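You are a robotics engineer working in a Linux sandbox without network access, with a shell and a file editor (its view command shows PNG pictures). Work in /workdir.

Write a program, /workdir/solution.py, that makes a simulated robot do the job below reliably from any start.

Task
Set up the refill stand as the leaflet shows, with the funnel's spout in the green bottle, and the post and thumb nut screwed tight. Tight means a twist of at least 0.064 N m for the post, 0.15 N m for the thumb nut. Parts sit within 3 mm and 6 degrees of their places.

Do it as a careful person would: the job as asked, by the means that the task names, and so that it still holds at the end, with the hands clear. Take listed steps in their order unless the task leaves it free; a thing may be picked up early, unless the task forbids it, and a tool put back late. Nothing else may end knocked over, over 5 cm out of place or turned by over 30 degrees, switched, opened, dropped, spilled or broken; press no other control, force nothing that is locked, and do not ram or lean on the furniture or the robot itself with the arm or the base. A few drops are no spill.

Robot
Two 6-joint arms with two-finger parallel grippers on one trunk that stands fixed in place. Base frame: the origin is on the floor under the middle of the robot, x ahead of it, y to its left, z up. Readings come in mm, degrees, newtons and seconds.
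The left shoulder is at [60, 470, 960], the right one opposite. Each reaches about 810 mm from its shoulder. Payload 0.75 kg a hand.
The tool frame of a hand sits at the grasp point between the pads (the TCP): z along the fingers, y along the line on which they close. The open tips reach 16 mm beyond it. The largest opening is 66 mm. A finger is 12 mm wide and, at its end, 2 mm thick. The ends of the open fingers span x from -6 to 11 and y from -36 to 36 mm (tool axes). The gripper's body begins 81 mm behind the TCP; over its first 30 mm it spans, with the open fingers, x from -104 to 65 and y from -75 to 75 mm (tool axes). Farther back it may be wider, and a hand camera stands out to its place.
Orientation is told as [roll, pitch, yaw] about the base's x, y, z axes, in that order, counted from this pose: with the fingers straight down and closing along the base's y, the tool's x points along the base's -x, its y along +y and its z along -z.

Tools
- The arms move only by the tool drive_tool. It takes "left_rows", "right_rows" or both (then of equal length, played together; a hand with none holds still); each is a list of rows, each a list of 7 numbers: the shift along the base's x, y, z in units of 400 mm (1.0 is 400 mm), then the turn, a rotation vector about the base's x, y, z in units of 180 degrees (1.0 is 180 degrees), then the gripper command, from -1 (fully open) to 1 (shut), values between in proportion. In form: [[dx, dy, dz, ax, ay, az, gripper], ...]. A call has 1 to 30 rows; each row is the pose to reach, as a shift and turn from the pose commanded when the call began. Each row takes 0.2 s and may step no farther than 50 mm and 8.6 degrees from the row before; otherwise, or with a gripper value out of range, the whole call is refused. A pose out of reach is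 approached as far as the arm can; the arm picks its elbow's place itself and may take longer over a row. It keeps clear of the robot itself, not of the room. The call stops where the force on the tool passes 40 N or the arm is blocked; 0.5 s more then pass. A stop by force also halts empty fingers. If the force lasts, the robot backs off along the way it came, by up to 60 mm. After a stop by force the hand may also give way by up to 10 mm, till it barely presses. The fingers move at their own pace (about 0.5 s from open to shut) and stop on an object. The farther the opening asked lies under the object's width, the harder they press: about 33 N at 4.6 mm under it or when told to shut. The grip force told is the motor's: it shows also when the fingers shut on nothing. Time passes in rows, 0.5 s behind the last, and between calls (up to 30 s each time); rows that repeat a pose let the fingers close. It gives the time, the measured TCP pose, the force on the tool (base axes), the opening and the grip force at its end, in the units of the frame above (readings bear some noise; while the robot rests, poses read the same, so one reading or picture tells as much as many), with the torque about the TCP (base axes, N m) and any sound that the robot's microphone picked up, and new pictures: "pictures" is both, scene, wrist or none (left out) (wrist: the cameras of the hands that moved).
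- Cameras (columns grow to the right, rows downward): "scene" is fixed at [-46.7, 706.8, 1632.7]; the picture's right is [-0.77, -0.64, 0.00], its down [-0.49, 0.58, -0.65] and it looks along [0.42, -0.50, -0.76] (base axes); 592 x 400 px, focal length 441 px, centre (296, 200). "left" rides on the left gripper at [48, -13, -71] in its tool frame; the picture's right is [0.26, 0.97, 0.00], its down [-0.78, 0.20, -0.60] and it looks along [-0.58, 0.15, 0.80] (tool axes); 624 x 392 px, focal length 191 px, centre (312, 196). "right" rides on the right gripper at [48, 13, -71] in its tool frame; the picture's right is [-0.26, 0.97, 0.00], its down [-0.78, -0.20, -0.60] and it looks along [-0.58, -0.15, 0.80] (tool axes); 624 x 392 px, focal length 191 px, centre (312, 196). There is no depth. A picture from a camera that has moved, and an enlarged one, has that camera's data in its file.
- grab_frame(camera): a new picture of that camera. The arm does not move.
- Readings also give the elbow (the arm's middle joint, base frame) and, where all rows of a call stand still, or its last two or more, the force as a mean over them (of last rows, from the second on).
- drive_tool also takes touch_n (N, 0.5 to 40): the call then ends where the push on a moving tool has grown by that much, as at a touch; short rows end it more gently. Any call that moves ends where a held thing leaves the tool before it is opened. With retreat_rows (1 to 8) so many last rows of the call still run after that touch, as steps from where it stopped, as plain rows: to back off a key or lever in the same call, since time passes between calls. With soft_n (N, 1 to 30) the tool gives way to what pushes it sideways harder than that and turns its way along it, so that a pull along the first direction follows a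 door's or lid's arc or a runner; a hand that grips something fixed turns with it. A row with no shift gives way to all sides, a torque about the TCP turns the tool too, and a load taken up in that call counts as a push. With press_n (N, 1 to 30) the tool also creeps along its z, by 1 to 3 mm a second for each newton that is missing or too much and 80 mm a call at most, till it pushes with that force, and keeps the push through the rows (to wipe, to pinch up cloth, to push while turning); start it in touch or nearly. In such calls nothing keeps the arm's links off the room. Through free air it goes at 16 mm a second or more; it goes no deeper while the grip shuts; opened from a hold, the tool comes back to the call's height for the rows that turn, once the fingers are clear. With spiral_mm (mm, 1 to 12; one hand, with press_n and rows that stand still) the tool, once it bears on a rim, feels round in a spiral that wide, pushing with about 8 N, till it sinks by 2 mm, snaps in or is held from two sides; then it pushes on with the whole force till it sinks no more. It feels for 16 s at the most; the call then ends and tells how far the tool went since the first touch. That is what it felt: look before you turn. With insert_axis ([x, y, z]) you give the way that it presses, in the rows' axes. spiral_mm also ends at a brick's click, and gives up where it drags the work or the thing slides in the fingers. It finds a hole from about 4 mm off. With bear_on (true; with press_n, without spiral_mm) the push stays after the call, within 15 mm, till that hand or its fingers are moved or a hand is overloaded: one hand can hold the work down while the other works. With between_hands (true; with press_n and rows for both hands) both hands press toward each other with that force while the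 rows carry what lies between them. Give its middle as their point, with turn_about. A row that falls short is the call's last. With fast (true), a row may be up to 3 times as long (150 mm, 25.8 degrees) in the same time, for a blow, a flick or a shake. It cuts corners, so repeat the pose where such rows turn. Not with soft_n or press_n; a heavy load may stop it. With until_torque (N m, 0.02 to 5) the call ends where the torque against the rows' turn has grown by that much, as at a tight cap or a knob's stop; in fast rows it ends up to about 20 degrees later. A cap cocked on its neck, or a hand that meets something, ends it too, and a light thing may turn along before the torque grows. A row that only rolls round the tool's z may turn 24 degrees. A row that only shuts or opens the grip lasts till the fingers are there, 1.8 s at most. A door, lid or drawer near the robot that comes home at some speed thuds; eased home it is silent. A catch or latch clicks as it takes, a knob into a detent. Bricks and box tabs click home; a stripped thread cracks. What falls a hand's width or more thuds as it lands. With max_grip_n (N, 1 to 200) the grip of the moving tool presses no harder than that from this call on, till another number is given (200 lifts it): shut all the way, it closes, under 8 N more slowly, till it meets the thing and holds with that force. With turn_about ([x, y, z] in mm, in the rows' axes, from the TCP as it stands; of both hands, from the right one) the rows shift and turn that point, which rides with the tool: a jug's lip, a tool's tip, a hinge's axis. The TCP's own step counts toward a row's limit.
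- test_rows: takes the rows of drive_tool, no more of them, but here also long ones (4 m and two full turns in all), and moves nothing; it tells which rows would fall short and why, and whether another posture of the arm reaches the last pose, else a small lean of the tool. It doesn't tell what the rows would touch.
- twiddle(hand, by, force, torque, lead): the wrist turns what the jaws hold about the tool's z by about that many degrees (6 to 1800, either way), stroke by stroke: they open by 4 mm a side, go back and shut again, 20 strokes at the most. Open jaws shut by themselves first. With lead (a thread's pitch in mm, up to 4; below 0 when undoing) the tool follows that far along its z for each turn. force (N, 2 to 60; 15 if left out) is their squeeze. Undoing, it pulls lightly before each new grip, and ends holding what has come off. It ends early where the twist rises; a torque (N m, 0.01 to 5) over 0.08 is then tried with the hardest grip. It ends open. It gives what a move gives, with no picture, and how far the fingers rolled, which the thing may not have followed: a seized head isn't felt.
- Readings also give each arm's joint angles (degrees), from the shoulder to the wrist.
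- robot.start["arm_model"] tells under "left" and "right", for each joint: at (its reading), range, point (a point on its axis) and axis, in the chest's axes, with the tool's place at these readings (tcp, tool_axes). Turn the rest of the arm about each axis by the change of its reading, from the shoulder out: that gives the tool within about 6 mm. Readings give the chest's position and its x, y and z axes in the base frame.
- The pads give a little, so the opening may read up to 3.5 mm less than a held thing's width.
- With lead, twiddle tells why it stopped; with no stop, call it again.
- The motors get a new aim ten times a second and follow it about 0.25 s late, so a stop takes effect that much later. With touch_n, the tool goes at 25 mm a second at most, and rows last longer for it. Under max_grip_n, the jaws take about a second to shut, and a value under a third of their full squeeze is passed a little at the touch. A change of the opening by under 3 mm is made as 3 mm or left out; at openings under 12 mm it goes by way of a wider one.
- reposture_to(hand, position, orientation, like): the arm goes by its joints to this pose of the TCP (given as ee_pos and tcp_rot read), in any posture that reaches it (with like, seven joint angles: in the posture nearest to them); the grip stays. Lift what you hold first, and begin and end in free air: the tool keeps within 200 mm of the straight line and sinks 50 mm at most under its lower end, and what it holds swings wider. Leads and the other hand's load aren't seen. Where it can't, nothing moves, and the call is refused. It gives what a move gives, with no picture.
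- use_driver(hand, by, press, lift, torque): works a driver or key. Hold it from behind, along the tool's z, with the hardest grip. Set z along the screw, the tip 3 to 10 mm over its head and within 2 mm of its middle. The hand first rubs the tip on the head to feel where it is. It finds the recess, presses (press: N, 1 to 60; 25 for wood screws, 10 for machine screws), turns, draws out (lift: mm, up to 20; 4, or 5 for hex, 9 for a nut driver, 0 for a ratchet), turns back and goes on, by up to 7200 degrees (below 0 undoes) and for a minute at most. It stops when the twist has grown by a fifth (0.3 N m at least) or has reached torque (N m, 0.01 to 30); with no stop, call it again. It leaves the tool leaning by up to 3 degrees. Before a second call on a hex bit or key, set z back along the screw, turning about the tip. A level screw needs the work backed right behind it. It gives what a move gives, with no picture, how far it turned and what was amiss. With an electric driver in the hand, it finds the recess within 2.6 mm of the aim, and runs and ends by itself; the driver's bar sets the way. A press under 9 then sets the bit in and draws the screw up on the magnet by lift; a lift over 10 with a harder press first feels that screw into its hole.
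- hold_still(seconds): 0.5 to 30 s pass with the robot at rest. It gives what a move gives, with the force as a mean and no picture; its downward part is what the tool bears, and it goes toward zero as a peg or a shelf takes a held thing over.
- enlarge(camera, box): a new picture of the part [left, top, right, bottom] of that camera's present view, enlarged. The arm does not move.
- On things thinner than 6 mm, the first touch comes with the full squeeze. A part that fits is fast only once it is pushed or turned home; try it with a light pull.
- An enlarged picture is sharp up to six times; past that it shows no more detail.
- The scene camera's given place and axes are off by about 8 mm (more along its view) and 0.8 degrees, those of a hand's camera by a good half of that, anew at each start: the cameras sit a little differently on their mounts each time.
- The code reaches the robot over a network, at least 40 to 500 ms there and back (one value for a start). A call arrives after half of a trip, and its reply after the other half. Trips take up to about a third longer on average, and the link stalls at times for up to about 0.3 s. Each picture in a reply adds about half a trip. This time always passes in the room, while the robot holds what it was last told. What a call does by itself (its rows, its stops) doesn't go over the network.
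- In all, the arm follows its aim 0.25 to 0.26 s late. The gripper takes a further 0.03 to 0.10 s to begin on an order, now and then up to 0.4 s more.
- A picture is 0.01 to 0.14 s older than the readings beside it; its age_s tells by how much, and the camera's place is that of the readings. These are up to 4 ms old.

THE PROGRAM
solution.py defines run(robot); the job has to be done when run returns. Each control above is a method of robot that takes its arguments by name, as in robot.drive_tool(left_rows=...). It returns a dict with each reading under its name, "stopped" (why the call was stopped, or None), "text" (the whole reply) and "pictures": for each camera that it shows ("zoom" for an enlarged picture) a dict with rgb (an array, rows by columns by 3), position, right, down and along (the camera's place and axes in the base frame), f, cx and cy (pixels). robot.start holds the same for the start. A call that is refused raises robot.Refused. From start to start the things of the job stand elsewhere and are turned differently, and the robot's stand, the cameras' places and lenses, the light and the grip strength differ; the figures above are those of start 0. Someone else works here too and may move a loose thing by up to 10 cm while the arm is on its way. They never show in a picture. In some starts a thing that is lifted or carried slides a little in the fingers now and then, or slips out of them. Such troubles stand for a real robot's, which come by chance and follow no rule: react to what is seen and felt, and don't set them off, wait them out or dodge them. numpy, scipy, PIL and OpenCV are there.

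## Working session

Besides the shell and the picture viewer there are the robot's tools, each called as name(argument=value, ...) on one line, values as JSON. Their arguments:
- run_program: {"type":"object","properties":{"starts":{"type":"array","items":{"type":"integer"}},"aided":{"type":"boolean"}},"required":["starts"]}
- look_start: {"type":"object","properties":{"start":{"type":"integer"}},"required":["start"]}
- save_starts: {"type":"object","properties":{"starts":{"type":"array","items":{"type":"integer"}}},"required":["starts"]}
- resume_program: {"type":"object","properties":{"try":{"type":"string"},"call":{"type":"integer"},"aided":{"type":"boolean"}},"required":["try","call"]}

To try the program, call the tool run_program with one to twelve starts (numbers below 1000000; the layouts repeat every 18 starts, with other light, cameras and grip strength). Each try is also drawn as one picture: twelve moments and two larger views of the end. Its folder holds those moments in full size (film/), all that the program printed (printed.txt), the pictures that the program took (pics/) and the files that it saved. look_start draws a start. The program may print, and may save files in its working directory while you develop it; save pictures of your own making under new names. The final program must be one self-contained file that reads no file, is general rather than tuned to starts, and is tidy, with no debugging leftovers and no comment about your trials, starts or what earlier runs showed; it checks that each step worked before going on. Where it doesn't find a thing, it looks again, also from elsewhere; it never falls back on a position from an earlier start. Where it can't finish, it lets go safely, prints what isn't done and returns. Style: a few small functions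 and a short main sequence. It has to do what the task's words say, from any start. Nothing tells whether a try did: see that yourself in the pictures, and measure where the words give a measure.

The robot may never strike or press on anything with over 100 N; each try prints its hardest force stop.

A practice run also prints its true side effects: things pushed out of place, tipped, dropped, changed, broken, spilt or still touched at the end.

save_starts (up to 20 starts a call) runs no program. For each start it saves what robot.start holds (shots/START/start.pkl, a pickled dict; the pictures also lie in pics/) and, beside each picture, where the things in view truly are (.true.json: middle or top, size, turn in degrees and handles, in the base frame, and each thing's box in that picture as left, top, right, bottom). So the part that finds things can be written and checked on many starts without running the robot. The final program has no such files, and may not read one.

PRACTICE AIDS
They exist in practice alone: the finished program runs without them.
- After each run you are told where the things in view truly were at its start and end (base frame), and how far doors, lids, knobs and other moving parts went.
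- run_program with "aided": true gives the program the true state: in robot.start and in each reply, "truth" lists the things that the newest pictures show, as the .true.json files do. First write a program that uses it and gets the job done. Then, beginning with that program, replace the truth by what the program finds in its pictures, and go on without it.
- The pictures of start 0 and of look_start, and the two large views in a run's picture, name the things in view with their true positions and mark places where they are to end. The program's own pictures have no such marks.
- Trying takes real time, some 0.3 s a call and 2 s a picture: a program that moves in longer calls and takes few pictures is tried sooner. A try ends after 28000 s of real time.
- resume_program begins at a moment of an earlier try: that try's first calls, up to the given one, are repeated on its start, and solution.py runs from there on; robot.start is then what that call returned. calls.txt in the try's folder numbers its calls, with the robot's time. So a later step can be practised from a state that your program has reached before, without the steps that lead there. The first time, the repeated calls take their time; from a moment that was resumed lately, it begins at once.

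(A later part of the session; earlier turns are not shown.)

```bash
cd /workdir && ls -la . src tools && wc -l src/*.py
```

```text
.:
total 35552
drwxr-xr-x 10 agent agent     4096 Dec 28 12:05 .
drwxr-xr-x 22 root  root      4096 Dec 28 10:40 ..
-rw-r--r--  1 agent agent 35973672 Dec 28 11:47 colours.pkl
-rw-r--r--  1 agent agent     2625 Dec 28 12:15 dev.py
-rw-r--r--  1 agent agent     4113 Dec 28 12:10 devlog.py
-rw-r--r--  1 agent agent      574 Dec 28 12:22 exp.py
-rw-r--r--  1 agent agent   124276 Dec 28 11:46 fitted.pkl
-rw-r--r--  1 agent agent     3552 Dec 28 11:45 mounts.pkl
drwxr-xr-x  2 agent agent     4096 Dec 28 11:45 old
drwxr-xr-x  2 agent agent     4096 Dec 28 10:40 pics
drwxr-xr-x 33 agent agent     4096 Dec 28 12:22 runs
drwxr-xr-x 20 agent agent     4096 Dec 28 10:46 shots
-rw-r--r--  1 agent agent   211099 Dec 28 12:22 solution.py
drwxr-xr-x  2 agent agent     4096 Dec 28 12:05 src
drwxr-xr-x  3 agent agent     4096 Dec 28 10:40 start0
-rw-r--r--  1 agent agent      391 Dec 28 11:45 t1.py
-rw-r--r--  1 agent agent     2056 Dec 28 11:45 t2.py
-rw-r--r--  1 agent agent     1846 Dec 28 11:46 t3.py
-rw-r--r--  1 agent agent     1521 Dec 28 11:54 t4.py
-rw-r--r--  1 agent agent     1296 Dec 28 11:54 t5.py
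-rw-r--r--  1 agent agent      729 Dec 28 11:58 t6.py
drwxr-xr-x  2 agent agent     4096 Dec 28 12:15 tools
drwxr-xr-x  2 agent agent     4096 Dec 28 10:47 v

src:
total 80
drwxr-xr-x  2 agent agent 4096 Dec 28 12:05 .
drwxr-xr-x 10 agent agent 4096 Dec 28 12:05 ..
-rw-r--r--  1 agent agent 4364 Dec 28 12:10 a_kin.py
-rw-r--r--  1 agent agent 3807 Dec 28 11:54 b_shapes.py
-rw-r--r--  1 agent agent 9518 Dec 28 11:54 c_vision.py
-rw-r--r--  1 agent agent 7482 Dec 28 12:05 d_belief.py
-rw-r--r--  1 agent agent 6055 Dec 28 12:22 e_arm.py
-rw-r--r--  1 agent agent 9224 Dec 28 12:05 f_find.py
-rw-r--r--  1 agent agent 7267 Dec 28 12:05 g_plan.py
-rw-r--r--  1 agent agent 8337 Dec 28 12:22 h_job.py

tools:
total 28
drwxr-xr-x  2 agent agent 4096 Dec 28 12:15 .
drwxr-xr-x 10 agent agent 4096 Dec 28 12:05 ..
-rw-r--r--  1 agent agent  345 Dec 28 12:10 build.py
-rw-r--r--  1 agent agent  555 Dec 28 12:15 looks.py
-rw-r--r--  1 agent agent  531 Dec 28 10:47 mont.py
-rw-r--r--  1 agent agent 1530 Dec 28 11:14 plan.py
-rw-r--r--  1 agent agent  643 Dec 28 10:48 tr.py
  143 src/a_kin.py
   69 src/b_shapes.py
  178 src/c_vision.py
  161 src/d_belief.py
  128 src/e_arm.py
  160 src/f_find.py
  161 src/g_plan.py
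  170 src/h_job.py
 1170 total
```

```bash
cd /workdir && cat src/a_kin.py src/b_shapes.py
```

```text
"""Sets up the refill stand. Lengths are in mm, angles in degrees, poses are 4 x 4 matrices."""
import collections
import itertools

import cv2
import numpy as np
from scipy.optimize import least_squares
from scipy.spatial import ConvexHull, cKDTree
from scipy.spatial.transform import Rotation as Rot

norm = np.linalg.norm


def note(*words):
    pass


class Trouble(Exception):
    """A step did not work out."""


# ---------------------------------------------------------------- poses and the arms' kinematics

UP = np.array([0., 0., 1.])
DOWN = np.diag([-1., 1., -1.])
SHOULDER = {'left': np.array([60., 470., 960.]), 'right': np.array([60., -470., 960.])}
MIRROR = {'left': np.array([-1, 1, 1, -1, 1, -1]), 'right': np.ones(6)}
UPPER, BEND, FORE, HAND = 305.85, 11.23, 300., 199.8
Q_MIN = np.array([-170, -95, 30, -165, 16, -165.])
Q_MAX = np.array([170, 65, 165, 165, 120, 165.])


def turn(vector):
    return Rot.from_rotvec(vector, degrees=True).as_matrix()


def rz(a):
    c, s = np.cos(np.radians(a)), np.sin(np.radians(a))
    return np.array([[c, -s, 0], [s, c, 0], [0, 0, 1]])


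def ry(a):
    c, s = np.cos(np.radians(a)), np.sin(np.radians(a))
    return np.array([[c, 0, s], [0, 1, 0], [-s, 0, c]])


def pose(p=(0, 0, 0), R=np.eye(3)):
    T = np.eye(4)
    T[:3, :3], T[:3, 3] = R, p
    return T


def inv(T):
    return pose(-T[:3, :3].T @ T[:3, 3], T[:3, :3].T)


def apply(T, points):
    return np.asarray(points) @ T[:3, :3].T + T[:3, 3]


def shift(T, d):
    return pose(T[:3, 3] + d, T[:3, :3])


def nudge(T, d):
    return pose(T[:3, 3] + d[:3], turn(d[3:]) @ T[:3, :3])


def between(A, B):
    return np.r_[B[:3, 3] - A[:3, 3], Rot.from_matrix(B[:3, :3] @ A[:3, :3].T).as_rotvec(degrees=True)]


def carry(J, lever):
    """The motions J (six rows) as they are felt at the end of a lever."""
    return np.vstack([J[:3] + np.radians(np.cross(J[3:].T, lever)).T, J[3:]])


def bearing(v):
    return np.degrees(np.arctan2(v[1], v[0]))


def angle(a, b):
    return np.degrees(np.arccos(np.clip(a @ b / norm(a) / norm(b), -1, 1)))


def swing(a, b):
    """The least turn that takes direction a to b."""
    axis = np.cross(a, b)
    return turn(axis / (norm(axis) + 1e-12) * angle(a, b))


def wrap(a):
    return (a + 180) % 360 - 180


def aim(azimuth, tilt=0):
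    """A tool that points down, its fingers swung by tilt toward azimuth and its camera on the other side."""
    return rz(azimuth) @ ry(180 - tilt)


def links(side, q):
    """The elbow's and the wrist's places, the tool's pose and the joints' axes."""
    base = rz(q[0])
    elbow = SHOULDER[side] + base @ ry(q[1] + BEND)[:, 2] * UPPER
    fore = base @ ry(q[1] + q[2])
    wrist = elbow + fore[:, 2] * FORE
    rolled = fore @ rz(q[3])
    R = rolled @ ry(q[4]) @ rz(q[5])
    axes = np.array([UP, base[:, 1], base[:, 1], fore[:, 2], rolled[:, 1], R[:, 2]])
    return elbow, wrist, pose(wrist + R[:, 2] * HAND, R), axes


def forward(side, q):
    return links(side, q)[2]


def jacobian(side, q):
    """The tool's motion per degree of each joint, and the share of the arm's weight that each joint bears."""
    elbow, wrist, T, axes = links(side, q)
    pivots = np.array([SHOULDER[side], SHOULDER[side], elbow, wrist, wrist, wrist])
    masses = np.array([(SHOULDER[side] + elbow) / 2, (elbow + wrist) / 2, wrist + T[:3, 2] * 80])
    levers = np.array([(masses[k:] - p).sum(0) for k, p in zip((0, 0, 1, 2, 2, 2), pivots)])
    load = (np.cross(UP, levers) * axes).sum(1) / 600
    return np.hstack([np.radians(np.cross(axes, T[:3, 3] - pivots)), axes]).T, load


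def inverse(side, T):
    """The joint angles for a tool pose; out of reach, those of the stretched arm."""
    w = T[:3, 3] - T[:3, 2] * HAND - SHOULDER[side]
    c = np.clip((w @ w - UPPER ** 2 - FORE ** 2) / (2 * UPPER * FORE), -1, 1)
    bend = np.arccos(c)
    lean = np.arctan2(np.hypot(w[0], w[1]), w[2]) - np.arctan2(FORE * np.sin(bend), UPPER + FORE * c)
    q = np.degrees([np.arctan2(w[1], w[0]), lean, bend]) + [0, -BEND, BEND]
    M = (rz(q[0]) @ ry(q[1] + q[2])).T @ T[:3, :3]
    wrist = np.arctan2(M[1, 2], M[0, 2]), np.arccos(np.clip(M[2, 2], -1, 1)), np.arctan2(M[2, 1], -M[2, 0])
    return np.r_[q, np.degrees(wrist)]


def leeway(q):
    """How far the joint nearest to the end of its useful range is from it."""
    return min((q - Q_MIN).min(), (Q_MAX - q).min())


# ---------------------------------------------------------------- the shapes of the things and of the hand

TABLE, BOARD = 750., 6.
STUD, RECESS = -50., 28.


def lathe(*profile, x=0., y=0.):
    """A body of revolution; the profile is a run of (radius, height)."""
    return 'lathe', np.array([x, y, 0.]), np.array(profile, float)


def box(x0, x1, y0, y1, z0, z1, bevel=0.5):
    return 'box', np.array([[x0, y0, z0], [x1, y1, z1]], float), bevel


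SHAPES = {
    'post board': [box(-95, 95, -105, 105, 0, 6, 2.4),
                   lathe((12, 6), (10.4, 6), (10.4, 50.4), (7.4, 50.8), (7.4, 6), x=-45, y=65)],
    'funnel board': [box(-105, 105, -105, 105, 0, 6, 2.4),
                     lathe((22, 6), (20.2, 6), (20.2, 61.3), (15.4, 61.3), (15.4, 6), x=55, y=60)],
    'leaflet': [box(0, 1.5, -210, 210, 0, 297)],
    'foot': [box(-85, 85, -50, 50, 0, 16, 1.8),
             lathe((6, 16.5), (3.9, 16.5), (3.9, 29.3), (3, 30.3), (0, 30.3), x=STUD),
             lathe((40, 16), (31.3, 16), (29.8, 14.5), (29.8, 10), (0, 10), x=RECESS)],
    'post': [lathe((0, 0), (6, 0), (6, 143.4), (5.4, 144), (4, 144), (4, 165), (3, 166), (0, 166))],
    'sleeve': [lathe((6.5, 0), (11, 0), (11, 117.4), (10.4, 118), (7.5, 118), (6.5, 117), (6.5, 0))],
    'cup': [lathe((19.6, 0), (28, 0), (29, 1), (29, 23.3), (28.3, 24), (20.9, 24), (19.6, 22.7), (19.6, 0))],
    'bottle': [lathe((0, 0), (17, 0), (19, 2), (19, 78.5), (18.6, 79.9), (9.7, 80.2), (9.7, 92), (7.9, 91.7),
                     (7.9, 70), (0, 70))],
    'ring arm': [lathe((6.4, 0), (13.3, 0), (14, 0.7), (14, 29.4), (13.4, 30), (6.4, 29.5), (6.4, 0)),
                 lathe((15.5, 0), (23, 0), (23, 10), (15.5, 10), (15.5, 0), x=RECESS - STUD),
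                 box(12, 57, -8, 8, 0, 11.3)],
    'thumb nut': [lathe((4.3, 0), (14, 0), (14, 13.2), (13.2, 14), (5.1, 14), (4.3, 13.2), (4.3, 0))],
    'funnel': [lathe((0, 0), (3.8, 0), (4.6, 22), (14.8, 38), (14.8, 46), (16.8, 46), (29, 70), (29, 84),
                     (26.6, 83.5), (26.6, 70.3), (13, 48), (0, 30))],
    'strainer': [lathe((0, 0), (25, 0), (26.1, 1.1), (26.1, 9.5), (29, 9.5), (29, 21), (25, 21), (23.9, 19.9),
                       (23.9, 2), (22, 2), (22, 1), (0, 1))],
    'lid': [lathe((0, 0), (23.3, 0), (23.3, 6), (29, 6), (29, 10), (7, 10), (7, 17), (9, 18), (9, 27.5), (8.5, 28),
                  (0, 28))],
}
BOARDS = 'post board', 'funnel board'

FINGER_EDGES = np.array([[(-1.6, -0.07, 16), (-23, 5.85, -45)], [(-1.6, -0.07, 16), (8.4, 0, 16.1)],
                         [(8.15, 2.03, 16), (14.2, 15.11, -14)]])
FINGER = [np.array([(-2, 0, 16), (8.5, 0, 16), (8.5, 2, 16), (-2, 2, 16), (-23.5, 5.8, -46), (15.5, 17, -18),
                    (17.5, 5, -46), (-17, 5, -70), (17.5, 5, -62)]),
          np.array([(15.5, 16, -16), (17.5, 30, -24), (18.5, 38, -32), (18.5, 39, -42), (18.5, 30, -62),
                    (17.5, 5, -62), (-17, 5, -70), (-17, 35, -38)])]
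PALM = [np.array(list(itertools.product(*span)), float) for span in (
    [(-104, 65), (-75, 75), (-150, -81)], [(-150, 40), (-45, 45), (-230, -111)], [(30, 66), (-35, 35), (-81, -62)])]


def surface(name, step):
    """Points all over a thing, about step apart."""
    out = []
    for kind, a, b in SHAPES[name]:
        if kind == 'box':
            out += itertools.product(*(np.linspace(lo, hi, int((hi - lo) / step) + 2) for lo, hi in a.T))
            continue
        for p, q in zip(b, b[1:]):
            for r, z in np.linspace(p, q, int(norm(q - p) / step) + 1, endpoint=False):
                around = np.linspace(0, 2 * np.pi, 4 * int(1.6 * r / step + 1), endpoint=False)
                out += list(a + np.c_[r * np.cos(around), r * np.sin(around), z + 0 * around])
    return np.array(out)


SKIN = {name: surface(name, 20 if name == 'leaflet' else 8) for name in SHAPES}
```

```bash
cd /workdir && cat src/c_vision.py src/d_belief.py
```

```text
# ---------------------------------------------------------------- edges in pictures

def lathe_edges(profile, eye, step):
    run = np.diff(profile, axis=0)
    length = norm(run, axis=1)
    normal = run[:, ::-1] * [1, -1] / length[:, None]
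    away, toward = np.hypot(eye[0], eye[1]) + 1e-6, np.arctan2(eye[1], eye[0])
    out = []
    for k, (r, z) in enumerate(profile):
        a = np.linspace(0, 2 * np.pi, max(10, int(2 * np.pi * r / step)) * (r > 0), endpoint=False)
        sides = normal[max(k - 1, 0):k + 1]
        facing = np.outer(away * np.cos(a - toward) - r, sides[:, 0]) + (eye[2] - z) * sides[:, 1] > 0
        outline = facing[:, 0] != facing[:, -1]
        keep = outline | (facing.all(1) & (sides[0] @ sides[-1] < 0.9))
        c, s, (wide, high) = np.cos(a[keep]), np.sin(a[keep]), sides.mean(0) * 0.2
        out.append(np.c_[r * c, r * s, z + 0 * c, -s, c, 0 * c, wide * c, wide * s, high + 0 * c, outline[keep]])
    for k, (nr, nz) in enumerate(normal):
        c = (nr * profile[k, 0] + nz * (profile[k, 1] - eye[2])) / (nr * away) if nr > 0.05 else 2
        if abs(c) < 1:
            n = int(length[k] / step) + 1
            r, z = (profile[k] + np.outer((np.arange(n) + 0.5) / n, run[k])).T
            for a in toward + np.arccos(c) * np.array([-1, 1]):
                radial = np.array([np.cos(a), np.sin(a), 0])
                rest = np.r_[(radial * run[k, 0] + UP * run[k, 1]) / length[k], (radial * nr + UP * nz) * 0.2, 1]
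                out.append(np.c_[np.outer(r, radial) + np.outer(z, UP), np.tile(rest, (n, 1))])
    return np.vstack(out)


def box_edges(corners, bevel, eye, step):
    out = [np.zeros((0, 10))]
    for along, a, b in itertools.product(range(3), (0, 1), (0, 1)):
        i, j = (along + 1) % 3, (along + 2) % 3
        p, sign, bulge = np.zeros((3, 3))
        sign[i], sign[j], p[i], p[j] = 2 * a - 1, 2 * b - 1, corners[a, i], corners[b, j]
        p -= sign * bevel
        sight = (eye - p) * sign
        if (sight[i] > 0) != (sight[j] > 0):
            lo, hi = corners[:, along] + [bevel + 1, -bevel - 1]
            n = int(abs(hi - lo) / step) + 1
            bulge[i], bulge[j] = abs(sight[j]), abs(sight[i])
            points = np.tile(p + sign * bulge * bevel / norm(bulge), (n, 1))
            points[:, along] = lo + (hi - lo) * (np.arange(n) + 0.5) / n
            out.append(np.c_[points, np.tile(np.r_[np.eye(3)[along], sign * 0.8, 1], (n, 1))])
    return np.vstack(out)


def edges(name, eye, step):
    """A thing's edges as seen from eye. A row holds a point, its tangent, a hair outward and 1 for an outline."""
    return np.vstack([lathe_edges(b, eye - a, step) + np.r_[a, np.zeros(7)] if kind == 'lathe'
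                      else box_edges(a, b, eye, step) for kind, a, b in SHAPES[name]])


def lathe_hit(profile, eye, rays):
    best = np.full(len(rays), np.inf)
    flat, cross = (rays[:, :2] ** 2).sum(1), rays[:, :2] @ eye[:2]
    near = np.nonzero(eye[:2] @ eye[:2] - cross ** 2 / flat < profile[:, 0].max() ** 2)[0]
    if len(near):
        flat, cross, dz = flat[near, None], cross[near, None], rays[near, 2:]
        (r0, z0), (widen, rise) = profile[:-1].T, np.diff(profile, axis=0).T
        rise = np.where(rise == 0, 0.01, rise)
        slope = widen / rise
        at = r0 + slope * (eye[2] - z0)
        A, B, C = flat - (slope * dz) ** 2, cross - at * slope * dz, eye[:2] @ eye[:2] - at ** 2
        root = B * B - A * C
        t = (-B + np.sqrt(np.abs(root)) * np.array([-1, 1])[:, None, None]) / A
        share = (eye[2] + t * dz - z0) / rise
        t[(root < 0) | (share < 0) | (share > 1) | (t < 0)] = np.inf
        best[near] = t.min((0, 2))
    return best


def first_hit(name, T, eye, rays):
    """How far along each ray, in ray lengths, the thing at pose T is first met."""
    eye, rays = apply(inv(T), eye), rays @ T[:3, :3]
    rays, best = np.where(np.abs(rays) < 1e-9, 1e-9, rays), np.inf
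    for kind, a, b in SHAPES[name]:
        if kind == 'box':
            core = a + np.array([[0.4], [-0.4]]) * b - [[0, 0, 0], [0, 0, 6 * (name == 'foot')]]
            t = (core[:, None] - eye) / rays
            enter, leave = t.min(0).max(1), t.max(0).min(1)
            best = np.minimum(best, np.where((enter < leave) & (enter > 0), enter, np.inf))
        else:
            best = np.minimum(best, lathe_hit(b, eye - a, rays))
    return best


def sample(image, uv):
    uv = uv.astype(np.float32)
    return cv2.remap(image, uv[..., 0], uv[..., 1], cv2.INTER_LINEAR, borderMode=cv2.BORDER_REPLICATE)


class Picture:
    """A hand camera's picture, with the motor angles at which it was taken."""

    def __init__(self, shot, side, motors):
        self.rgb, self.side, self.motors = shot['rgb'], side, motors
        self.soft = cv2.GaussianBlur(np.sqrt(self.rgb.astype(np.float32) + 6) * 16, (0, 0), 0.7)
        self.f, self.centre = shot['f'], np.array([shot['cx'], shot['cy']]) - 0.5
        self.size = np.array(self.rgb.shape[1::-1])
        self.free, self.shares = np.ones(self.rgb.shape[:2], np.uint8), None

    def pixels(self, local):
        return self.centre + self.f * local[..., :2] / np.maximum(local[..., 2:], 1e-3)

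    def shows(self, uv, margin=3):
        inside = ((uv > margin) & (uv < self.size - 1 - margin)).all(-1)
        at = np.clip(uv, 0, self.size - 1).round().astype(int)
        return inside & (self.free[at[..., 1], at[..., 0]] > 0)

    def mask_fingers(self, mount, gap):
        for side, hull in itertools.product((-1, 1), FINGER):
            uv = self.pixels(apply(inv(mount), (hull + [0, gap / 2, 0]) * [1, side, 1]))
            cv2.fillConvexPoly(self.free, cv2.convexHull(np.clip(uv, -2e4, 2e4).round().astype(np.int32)), 0)
        self.free = cv2.erode(self.free, np.ones((3, 3), np.uint8), iterations=2 + int(self.f / 300))
        return self

    def peaks(self, uv, normal, reach):
        """Where, within reach pixels across each edge point, the colour steps, and how clearly."""
        line = uv[:, None] + normal[:, None] * np.arange(-reach - 1, reach + 2)[:, None]
        colour = sum(sample(self.soft, line + k * normal[:, None, ::-1] * [1.5, -1.5]) for k in (-1, 0, 1)) / 3
        step = colour[:, 2:] - colour[:, :-2]
        grey = step.mean(2, keepdims=True)
        strength = np.sqrt(grey[..., 0] ** 2 + 2 * ((step - grey) ** 2).sum(2)) * self.shows(line[:, 1:-1], 1)
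        a, b, c = strength[:, :-2], strength[:, 1:-1], strength[:, 2:]
        peak = (b > a) & (b >= c) & (a > 0) & (c > 0)
        offset = np.arange(1 - reach, reach) + 0.5 * (a - c) / np.minimum(a - 2 * b + c, -1e-6) * peak
        return offset, peak * np.clip((b - 4) / 16, 0, 1) * (0.6 + 0.4 * np.minimum(b / 60, 1))


def visible_edges(pic, camera, name, world):
    """The edges of a thing that a picture should show, and their normals in it; world holds all poses."""
    T, eye = world[name], camera[:3, 3]
    e = edges(name, apply(inv(T), eye), max(0.6, 4 * norm(eye - apply(T, SKIN[name].mean(0))) / pic.f))
    local = inv(camera) @ T
    p = apply(local, e[:, :3])
    e = e[(p[:, 2] > 15) & pic.shows(pic.pixels(p))]
    for other in world:
        if len(e):
            rays = apply(T, e[:, :3] + e[:, 6:9]) - eye
            e = e[first_hit(other, world[other], eye, rays) > 1 - 0.5 / norm(rays, axis=1)]
    d = pic.pixels(apply(local, e[:, :3] + 0.1 * e[:, 3:6])) - pic.pixels(apply(local, e[:, :3]))
    return e, d[:, ::-1] * [1, -1] / (norm(d, axis=1, keepdims=True) + 1e-9)


def finger_outline(pic, mount, gap):
    """Points on the fingers' outlines, their pixels and their outward normals there."""
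    line = np.repeat([0, 1, 2], (30, 8, 20))
    share = np.r_[np.linspace(.06, .94, 30), np.linspace(.2, .8, 8), np.linspace(.08, .92, 20)][:, None]
    run = (FINGER_EDGES[:, 1] - FINGER_EDGES[:, 0])[line]
    outward = np.array([(-.3, -1, 0), (0, -.5, 1), (1, 1, 0)])[line]
    P, run, outward = (np.vstack([v * [1, -1, 1], v])
                       for v in (FINGER_EDGES[line, 0] + run * share + [0, gap / 2, 0], run, outward))
    uv, ahead, out = (pic.pixels(apply(inv(mount), P + d)) for d in (0, run / 100, outward))
    normal = (ahead - uv)[:, ::-1] * [1, -1]
    return P, uv, normal * (np.sign((normal * (out - uv)).sum(1)) / norm(normal, axis=1))[:, None]


def find_mount(pics, gap, nominal):
    """The camera's true pose in the tool frame, from the open fingers, and the share of their outline found."""
    P, _, normal = finger_outline(pics[0], nominal, gap)
    shifts = np.mgrid[-12:13, -12:13, -12:13].reshape(3, -1).T
    uv, grey = pics[0].pixels(apply(inv(nominal), P - shifts[:, None])), pics[0].soft.mean(2)
    contrast = sample(grey, uv + 2 * normal) - sample(grey, uv - 2 * normal)
    d = np.r_[shifts[np.clip(contrast, -25, 25).sum(1).argmax()], 0., 0, 0]
    for width in (1., .6, .4, .3, .2, .2):
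        seen = []
        for pic in pics:
            P, uv, normal = finger_outline(pic, nudge(nominal, d), gap)
            offset, w = pic.peaks(uv, normal, 20)
            w = w * np.exp(-0.5 * (offset / np.hypot(width * pic.f / 90, 0.7)) ** 2)
            ok, place = w.sum(1) > 0.2, (uv * normal).sum(1) + (w * offset).sum(1) / (w.sum(1) + 1e-9)
            seen.append((pic, P[ok], normal[ok], place[ok]))
        d = least_squares(lambda v: np.concatenate([v / [3, 3, 3, .3, .3, .3]] + [
            (pic.pixels(apply(inv(nudge(nominal, v)), P)) * n).sum(1) - at for pic, P, n, at in seen]),
            d, loss='soft_l1').x
    return nudge(nominal, d), len(seen[0][1]) / len(uv)


# ---------------------------------------------------------------- where the things and the hands truly are

LIKE = 0.45
WANDER = np.array([.6, .6, .6, .13, .13, .13])
ARM_SPREAD = np.r_[1.5, 1.5, 1.5, 3.5, 2, 4, .4, 1.5, 2.5, 2.5, 6, 6, 5, .4, .4, 1.5, WANDER]


def true_tool(side, motors, errors):
    """The tool's pose at these motor angles, and how it moves with the arm's errors.

    The errors are the joints' offsets, their sag, the base's shift and lean, the hand's length and a local rest."""
    load = jacobian(side, motors)[1]
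    q = motors + errors[:6] + load * np.r_[0, errors[6:10], 0]
    J, T = jacobian(side, q)[0], forward(side, q)
    base = carry(np.eye(6)[:, :5], T[:3, 3] - SHOULDER[side])
    B = np.c_[J, (J * load)[:, 1:5], base, np.r_[T[:3, 2], 0, 0, 0], np.eye(6)]
    return nudge(T, B[:, 10:] @ errors[10:]), B


class Belief:
    """A Kalman filter over both arms' errors and the poses of all things; a thing may ride on a hand or a thing."""

    def __init__(self):
        spreads = {**{side: ARM_SPREAD for side in SHOULDER}, **{name: np.ones(6) for name in SHAPES}}
        ends = np.cumsum([len(s) for s in spreads.values()])
        self.slot = {name: np.arange(end - len(s), end) for (name, s), end in zip(spreads.items(), ends)}
        self.x, self.P = np.zeros(ends[-1]), np.diag(np.concatenate(list(spreads.values())) ** 2)
        self.anchor, self.motors, self.mount, self.looked_at = {}, {}, {}, {}

    def __contains__(self, name):
        return name in self.anchor

    def __getitem__(self, name):
        return self.locate(name)[0]

    def world(self):
        return {name: self[name] for name in self.anchor}

    def locate(self, name, motors=None):
        """The pose of a thing or a hand, and how it moves with the state."""
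        J, k = np.zeros((6, len(self.x))), self.slot[name]
        if name in SHOULDER:
            T, J[:, k] = true_tool(name, self.motors[name] if motors is None else motors, self.x[k])
            return T, J
        parent, local = self.anchor[name]
        base, J = self.locate(parent) if parent else (np.eye(4), J)
        T = base @ nudge(local, self.x[k])
        J = carry(J, T[:3, 3] - base[:3, 3])
        J[:, k] = np.kron(np.eye(2), base[:3, :3])
        return T, J

    def camera(self, pic):
        (T, J), mount = self.locate(pic.side, pic.motors), self.mount[pic.side]
        return T @ mount, carry(J, T[:3, :3] @ mount[:3, 3])

    def put(self, name, T, spread, parent=None):
        """Starts a thing anew at T; the spread is along and about its parent's axes."""
        k = self.slot[name]
        self.anchor[name] = parent, inv(self[parent]) @ T if parent else T
        self.x[k] = self.P[k] = self.P[:, k] = 0
        self.P[k, k] = np.square(spread)

    def loosen(self, name, spread):
        k = self.slot[name][-6:]
        self.P[k, k] += np.square(spread)

    def parent(self, name):
        return self.anchor[name][0] if name in self.anchor else None

    def state(self):
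        return self.x.copy(), self.P.copy(), dict(self.anchor)

    def restore(self, state):
        self.x, self.P, self.anchor = state[0].copy(), state[1].copy(), dict(state[2])

    def age(self, side):
        """Lets an arm's local error wander by as much as the arm has moved since its last look."""
        k, moved = self.slot[side][-6:], norm(self.motors[side] - self.looked_at.get(side, 0))
        kept = 0.97 * np.exp(-moved / 50)
        self.x[k] *= kept
        self.P[k] *= kept
        self.P[:, k] *= kept
        self.loosen(side, WANDER * np.sqrt(1 - kept ** 2))
        self.looked_at[side] = self.motors[side]

    def motors_for(self, side, T):
        """The motor angles that truly bring the tool to T."""
        errors, q = self.x[self.slot[side]], inverse(side, T)
        B = true_tool(side, q - errors[:6], errors)[1]
        q = inverse(side, nudge(T, -B[:, 10:] @ errors[10:])) - errors[:6]
        return q - jacobian(side, q)[1] * np.r_[0, errors[6:10], 0]


class Trace:
    """A thing's edges in one picture, with the colour steps near each."""

    def __init__(self, belief, pic, name, world, camera):
        self.pic, self.name = pic, name
        self.e, self.normal = visible_edges(pic, camera[0], name, world)
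        if len(self.e):
            self.at, D, self.scale = self.project(belief.locate(name), camera)
            self.doubt = np.sqrt(((D @ belief.P) * D).sum(1).mean()) / self.scale

    def project(self, thing, camera):
        """How far along their normals the edges lie, how that moves with the state, and the pixels per mm."""
        (T, J), (C, Jc) = thing, camera
        P = apply(T, self.e[:, :3])
        local = apply(inv(C), P)
        z, self.uv = local[:, 2:], self.pic.pixels(local)
        d = self.pic.f / z * np.c_[self.normal, -(self.normal * local[:, :2]).sum(1) / z[:, 0]] @ C[:3, :3].T
        D = np.c_[d, np.radians(np.cross(P - T[:3, 3], d))] @ (J - carry(Jc, T[:3, 3] - C[:3, 3]))
        return (self.uv * self.normal).sum(1), D, self.pic.f / np.median(z)

    def gather(self, width):
        offset, self.weight = self.pic.peaks(self.uv, self.normal, int(min(2.5 * width * self.scale, 70)) + 4)
        self.place, self.width = self.at[:, None] + offset, width

    def pull(self, belief, camera, narrowing):
        """The normal equations by which the colour steps pull on the state."""
        at, D, scale = self.project(belief.locate(self.name), camera)
        width, miss = max(0.2, self.width * narrowing) * scale, self.place - at[:, None]
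        w = self.weight * np.exp(-0.5 * (miss / np.hypot(width, 0.7)) ** 2)
        total = w.sum(1) + 1e-9
        self.found = total / (total + 0.15)
        W = self.found * (0.5 + 0.5 * self.e[:, 9]) / (0.25 + 0.25 * width ** 2) / max(1, len(at) / 50)
        return D.T @ (D * W[:, None]), D.T @ (W * (w * miss).sum(1) / total)


def fit(belief, pics, names, widest=16):
    """Updates the belief till the things' edges lie on the pictures'; gives each one's share of outline found."""
    prior, info = belief.x.copy(), np.linalg.inv(belief.P)
    for stage in range(5):
        world, cameras = belief.world(), {p: belief.camera(p) for p in pics}
        traces = [t for t in (Trace(belief, p, n, world, cameras[p]) for p in pics for n in names) if len(t.e) > 5]
        for t in traces:
            t.gather(min(1.3 * t.doubt + 0.3, widest) / 3 ** stage)
        last = all(t.width < 0.5 for t in traces)
        for narrowing in np.geomspace(1, 0.33, 5):
            H, g, cameras = info.copy(), info @ (prior - belief.x), {p: belief.camera(p) for p in pics}
            for t in traces:
                dH, dg = t.pull(belief, cameras[t.pic], narrowing)
                H, g = H + dH, g + dg
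            belief.x += np.linalg.solve(H, g) * (1 if last else 1.3)
        if last:
            break
    belief.P = np.linalg.inv(H)
    found = {n: np.concatenate([t.found[t.e[:, 9] > 0] for t in traces if t.name == n] + [[]]) for n in names}
    return {n: f.mean() for n, f in found.items() if len(f) >= 15}


def observe(belief, pics, names, widest=16):
    """Like fit, but what does not look as it should is left out of the update."""
    if not names:
        return {}
    before = belief.state()
    scores = fit(belief, pics, names, widest)
    good = [n for n in scores if scores[n] > LIKE]
    if len(good) < len(scores):
        belief.restore(before)
        scores.update(fit(belief, pics, good, widest))
    return scores
```

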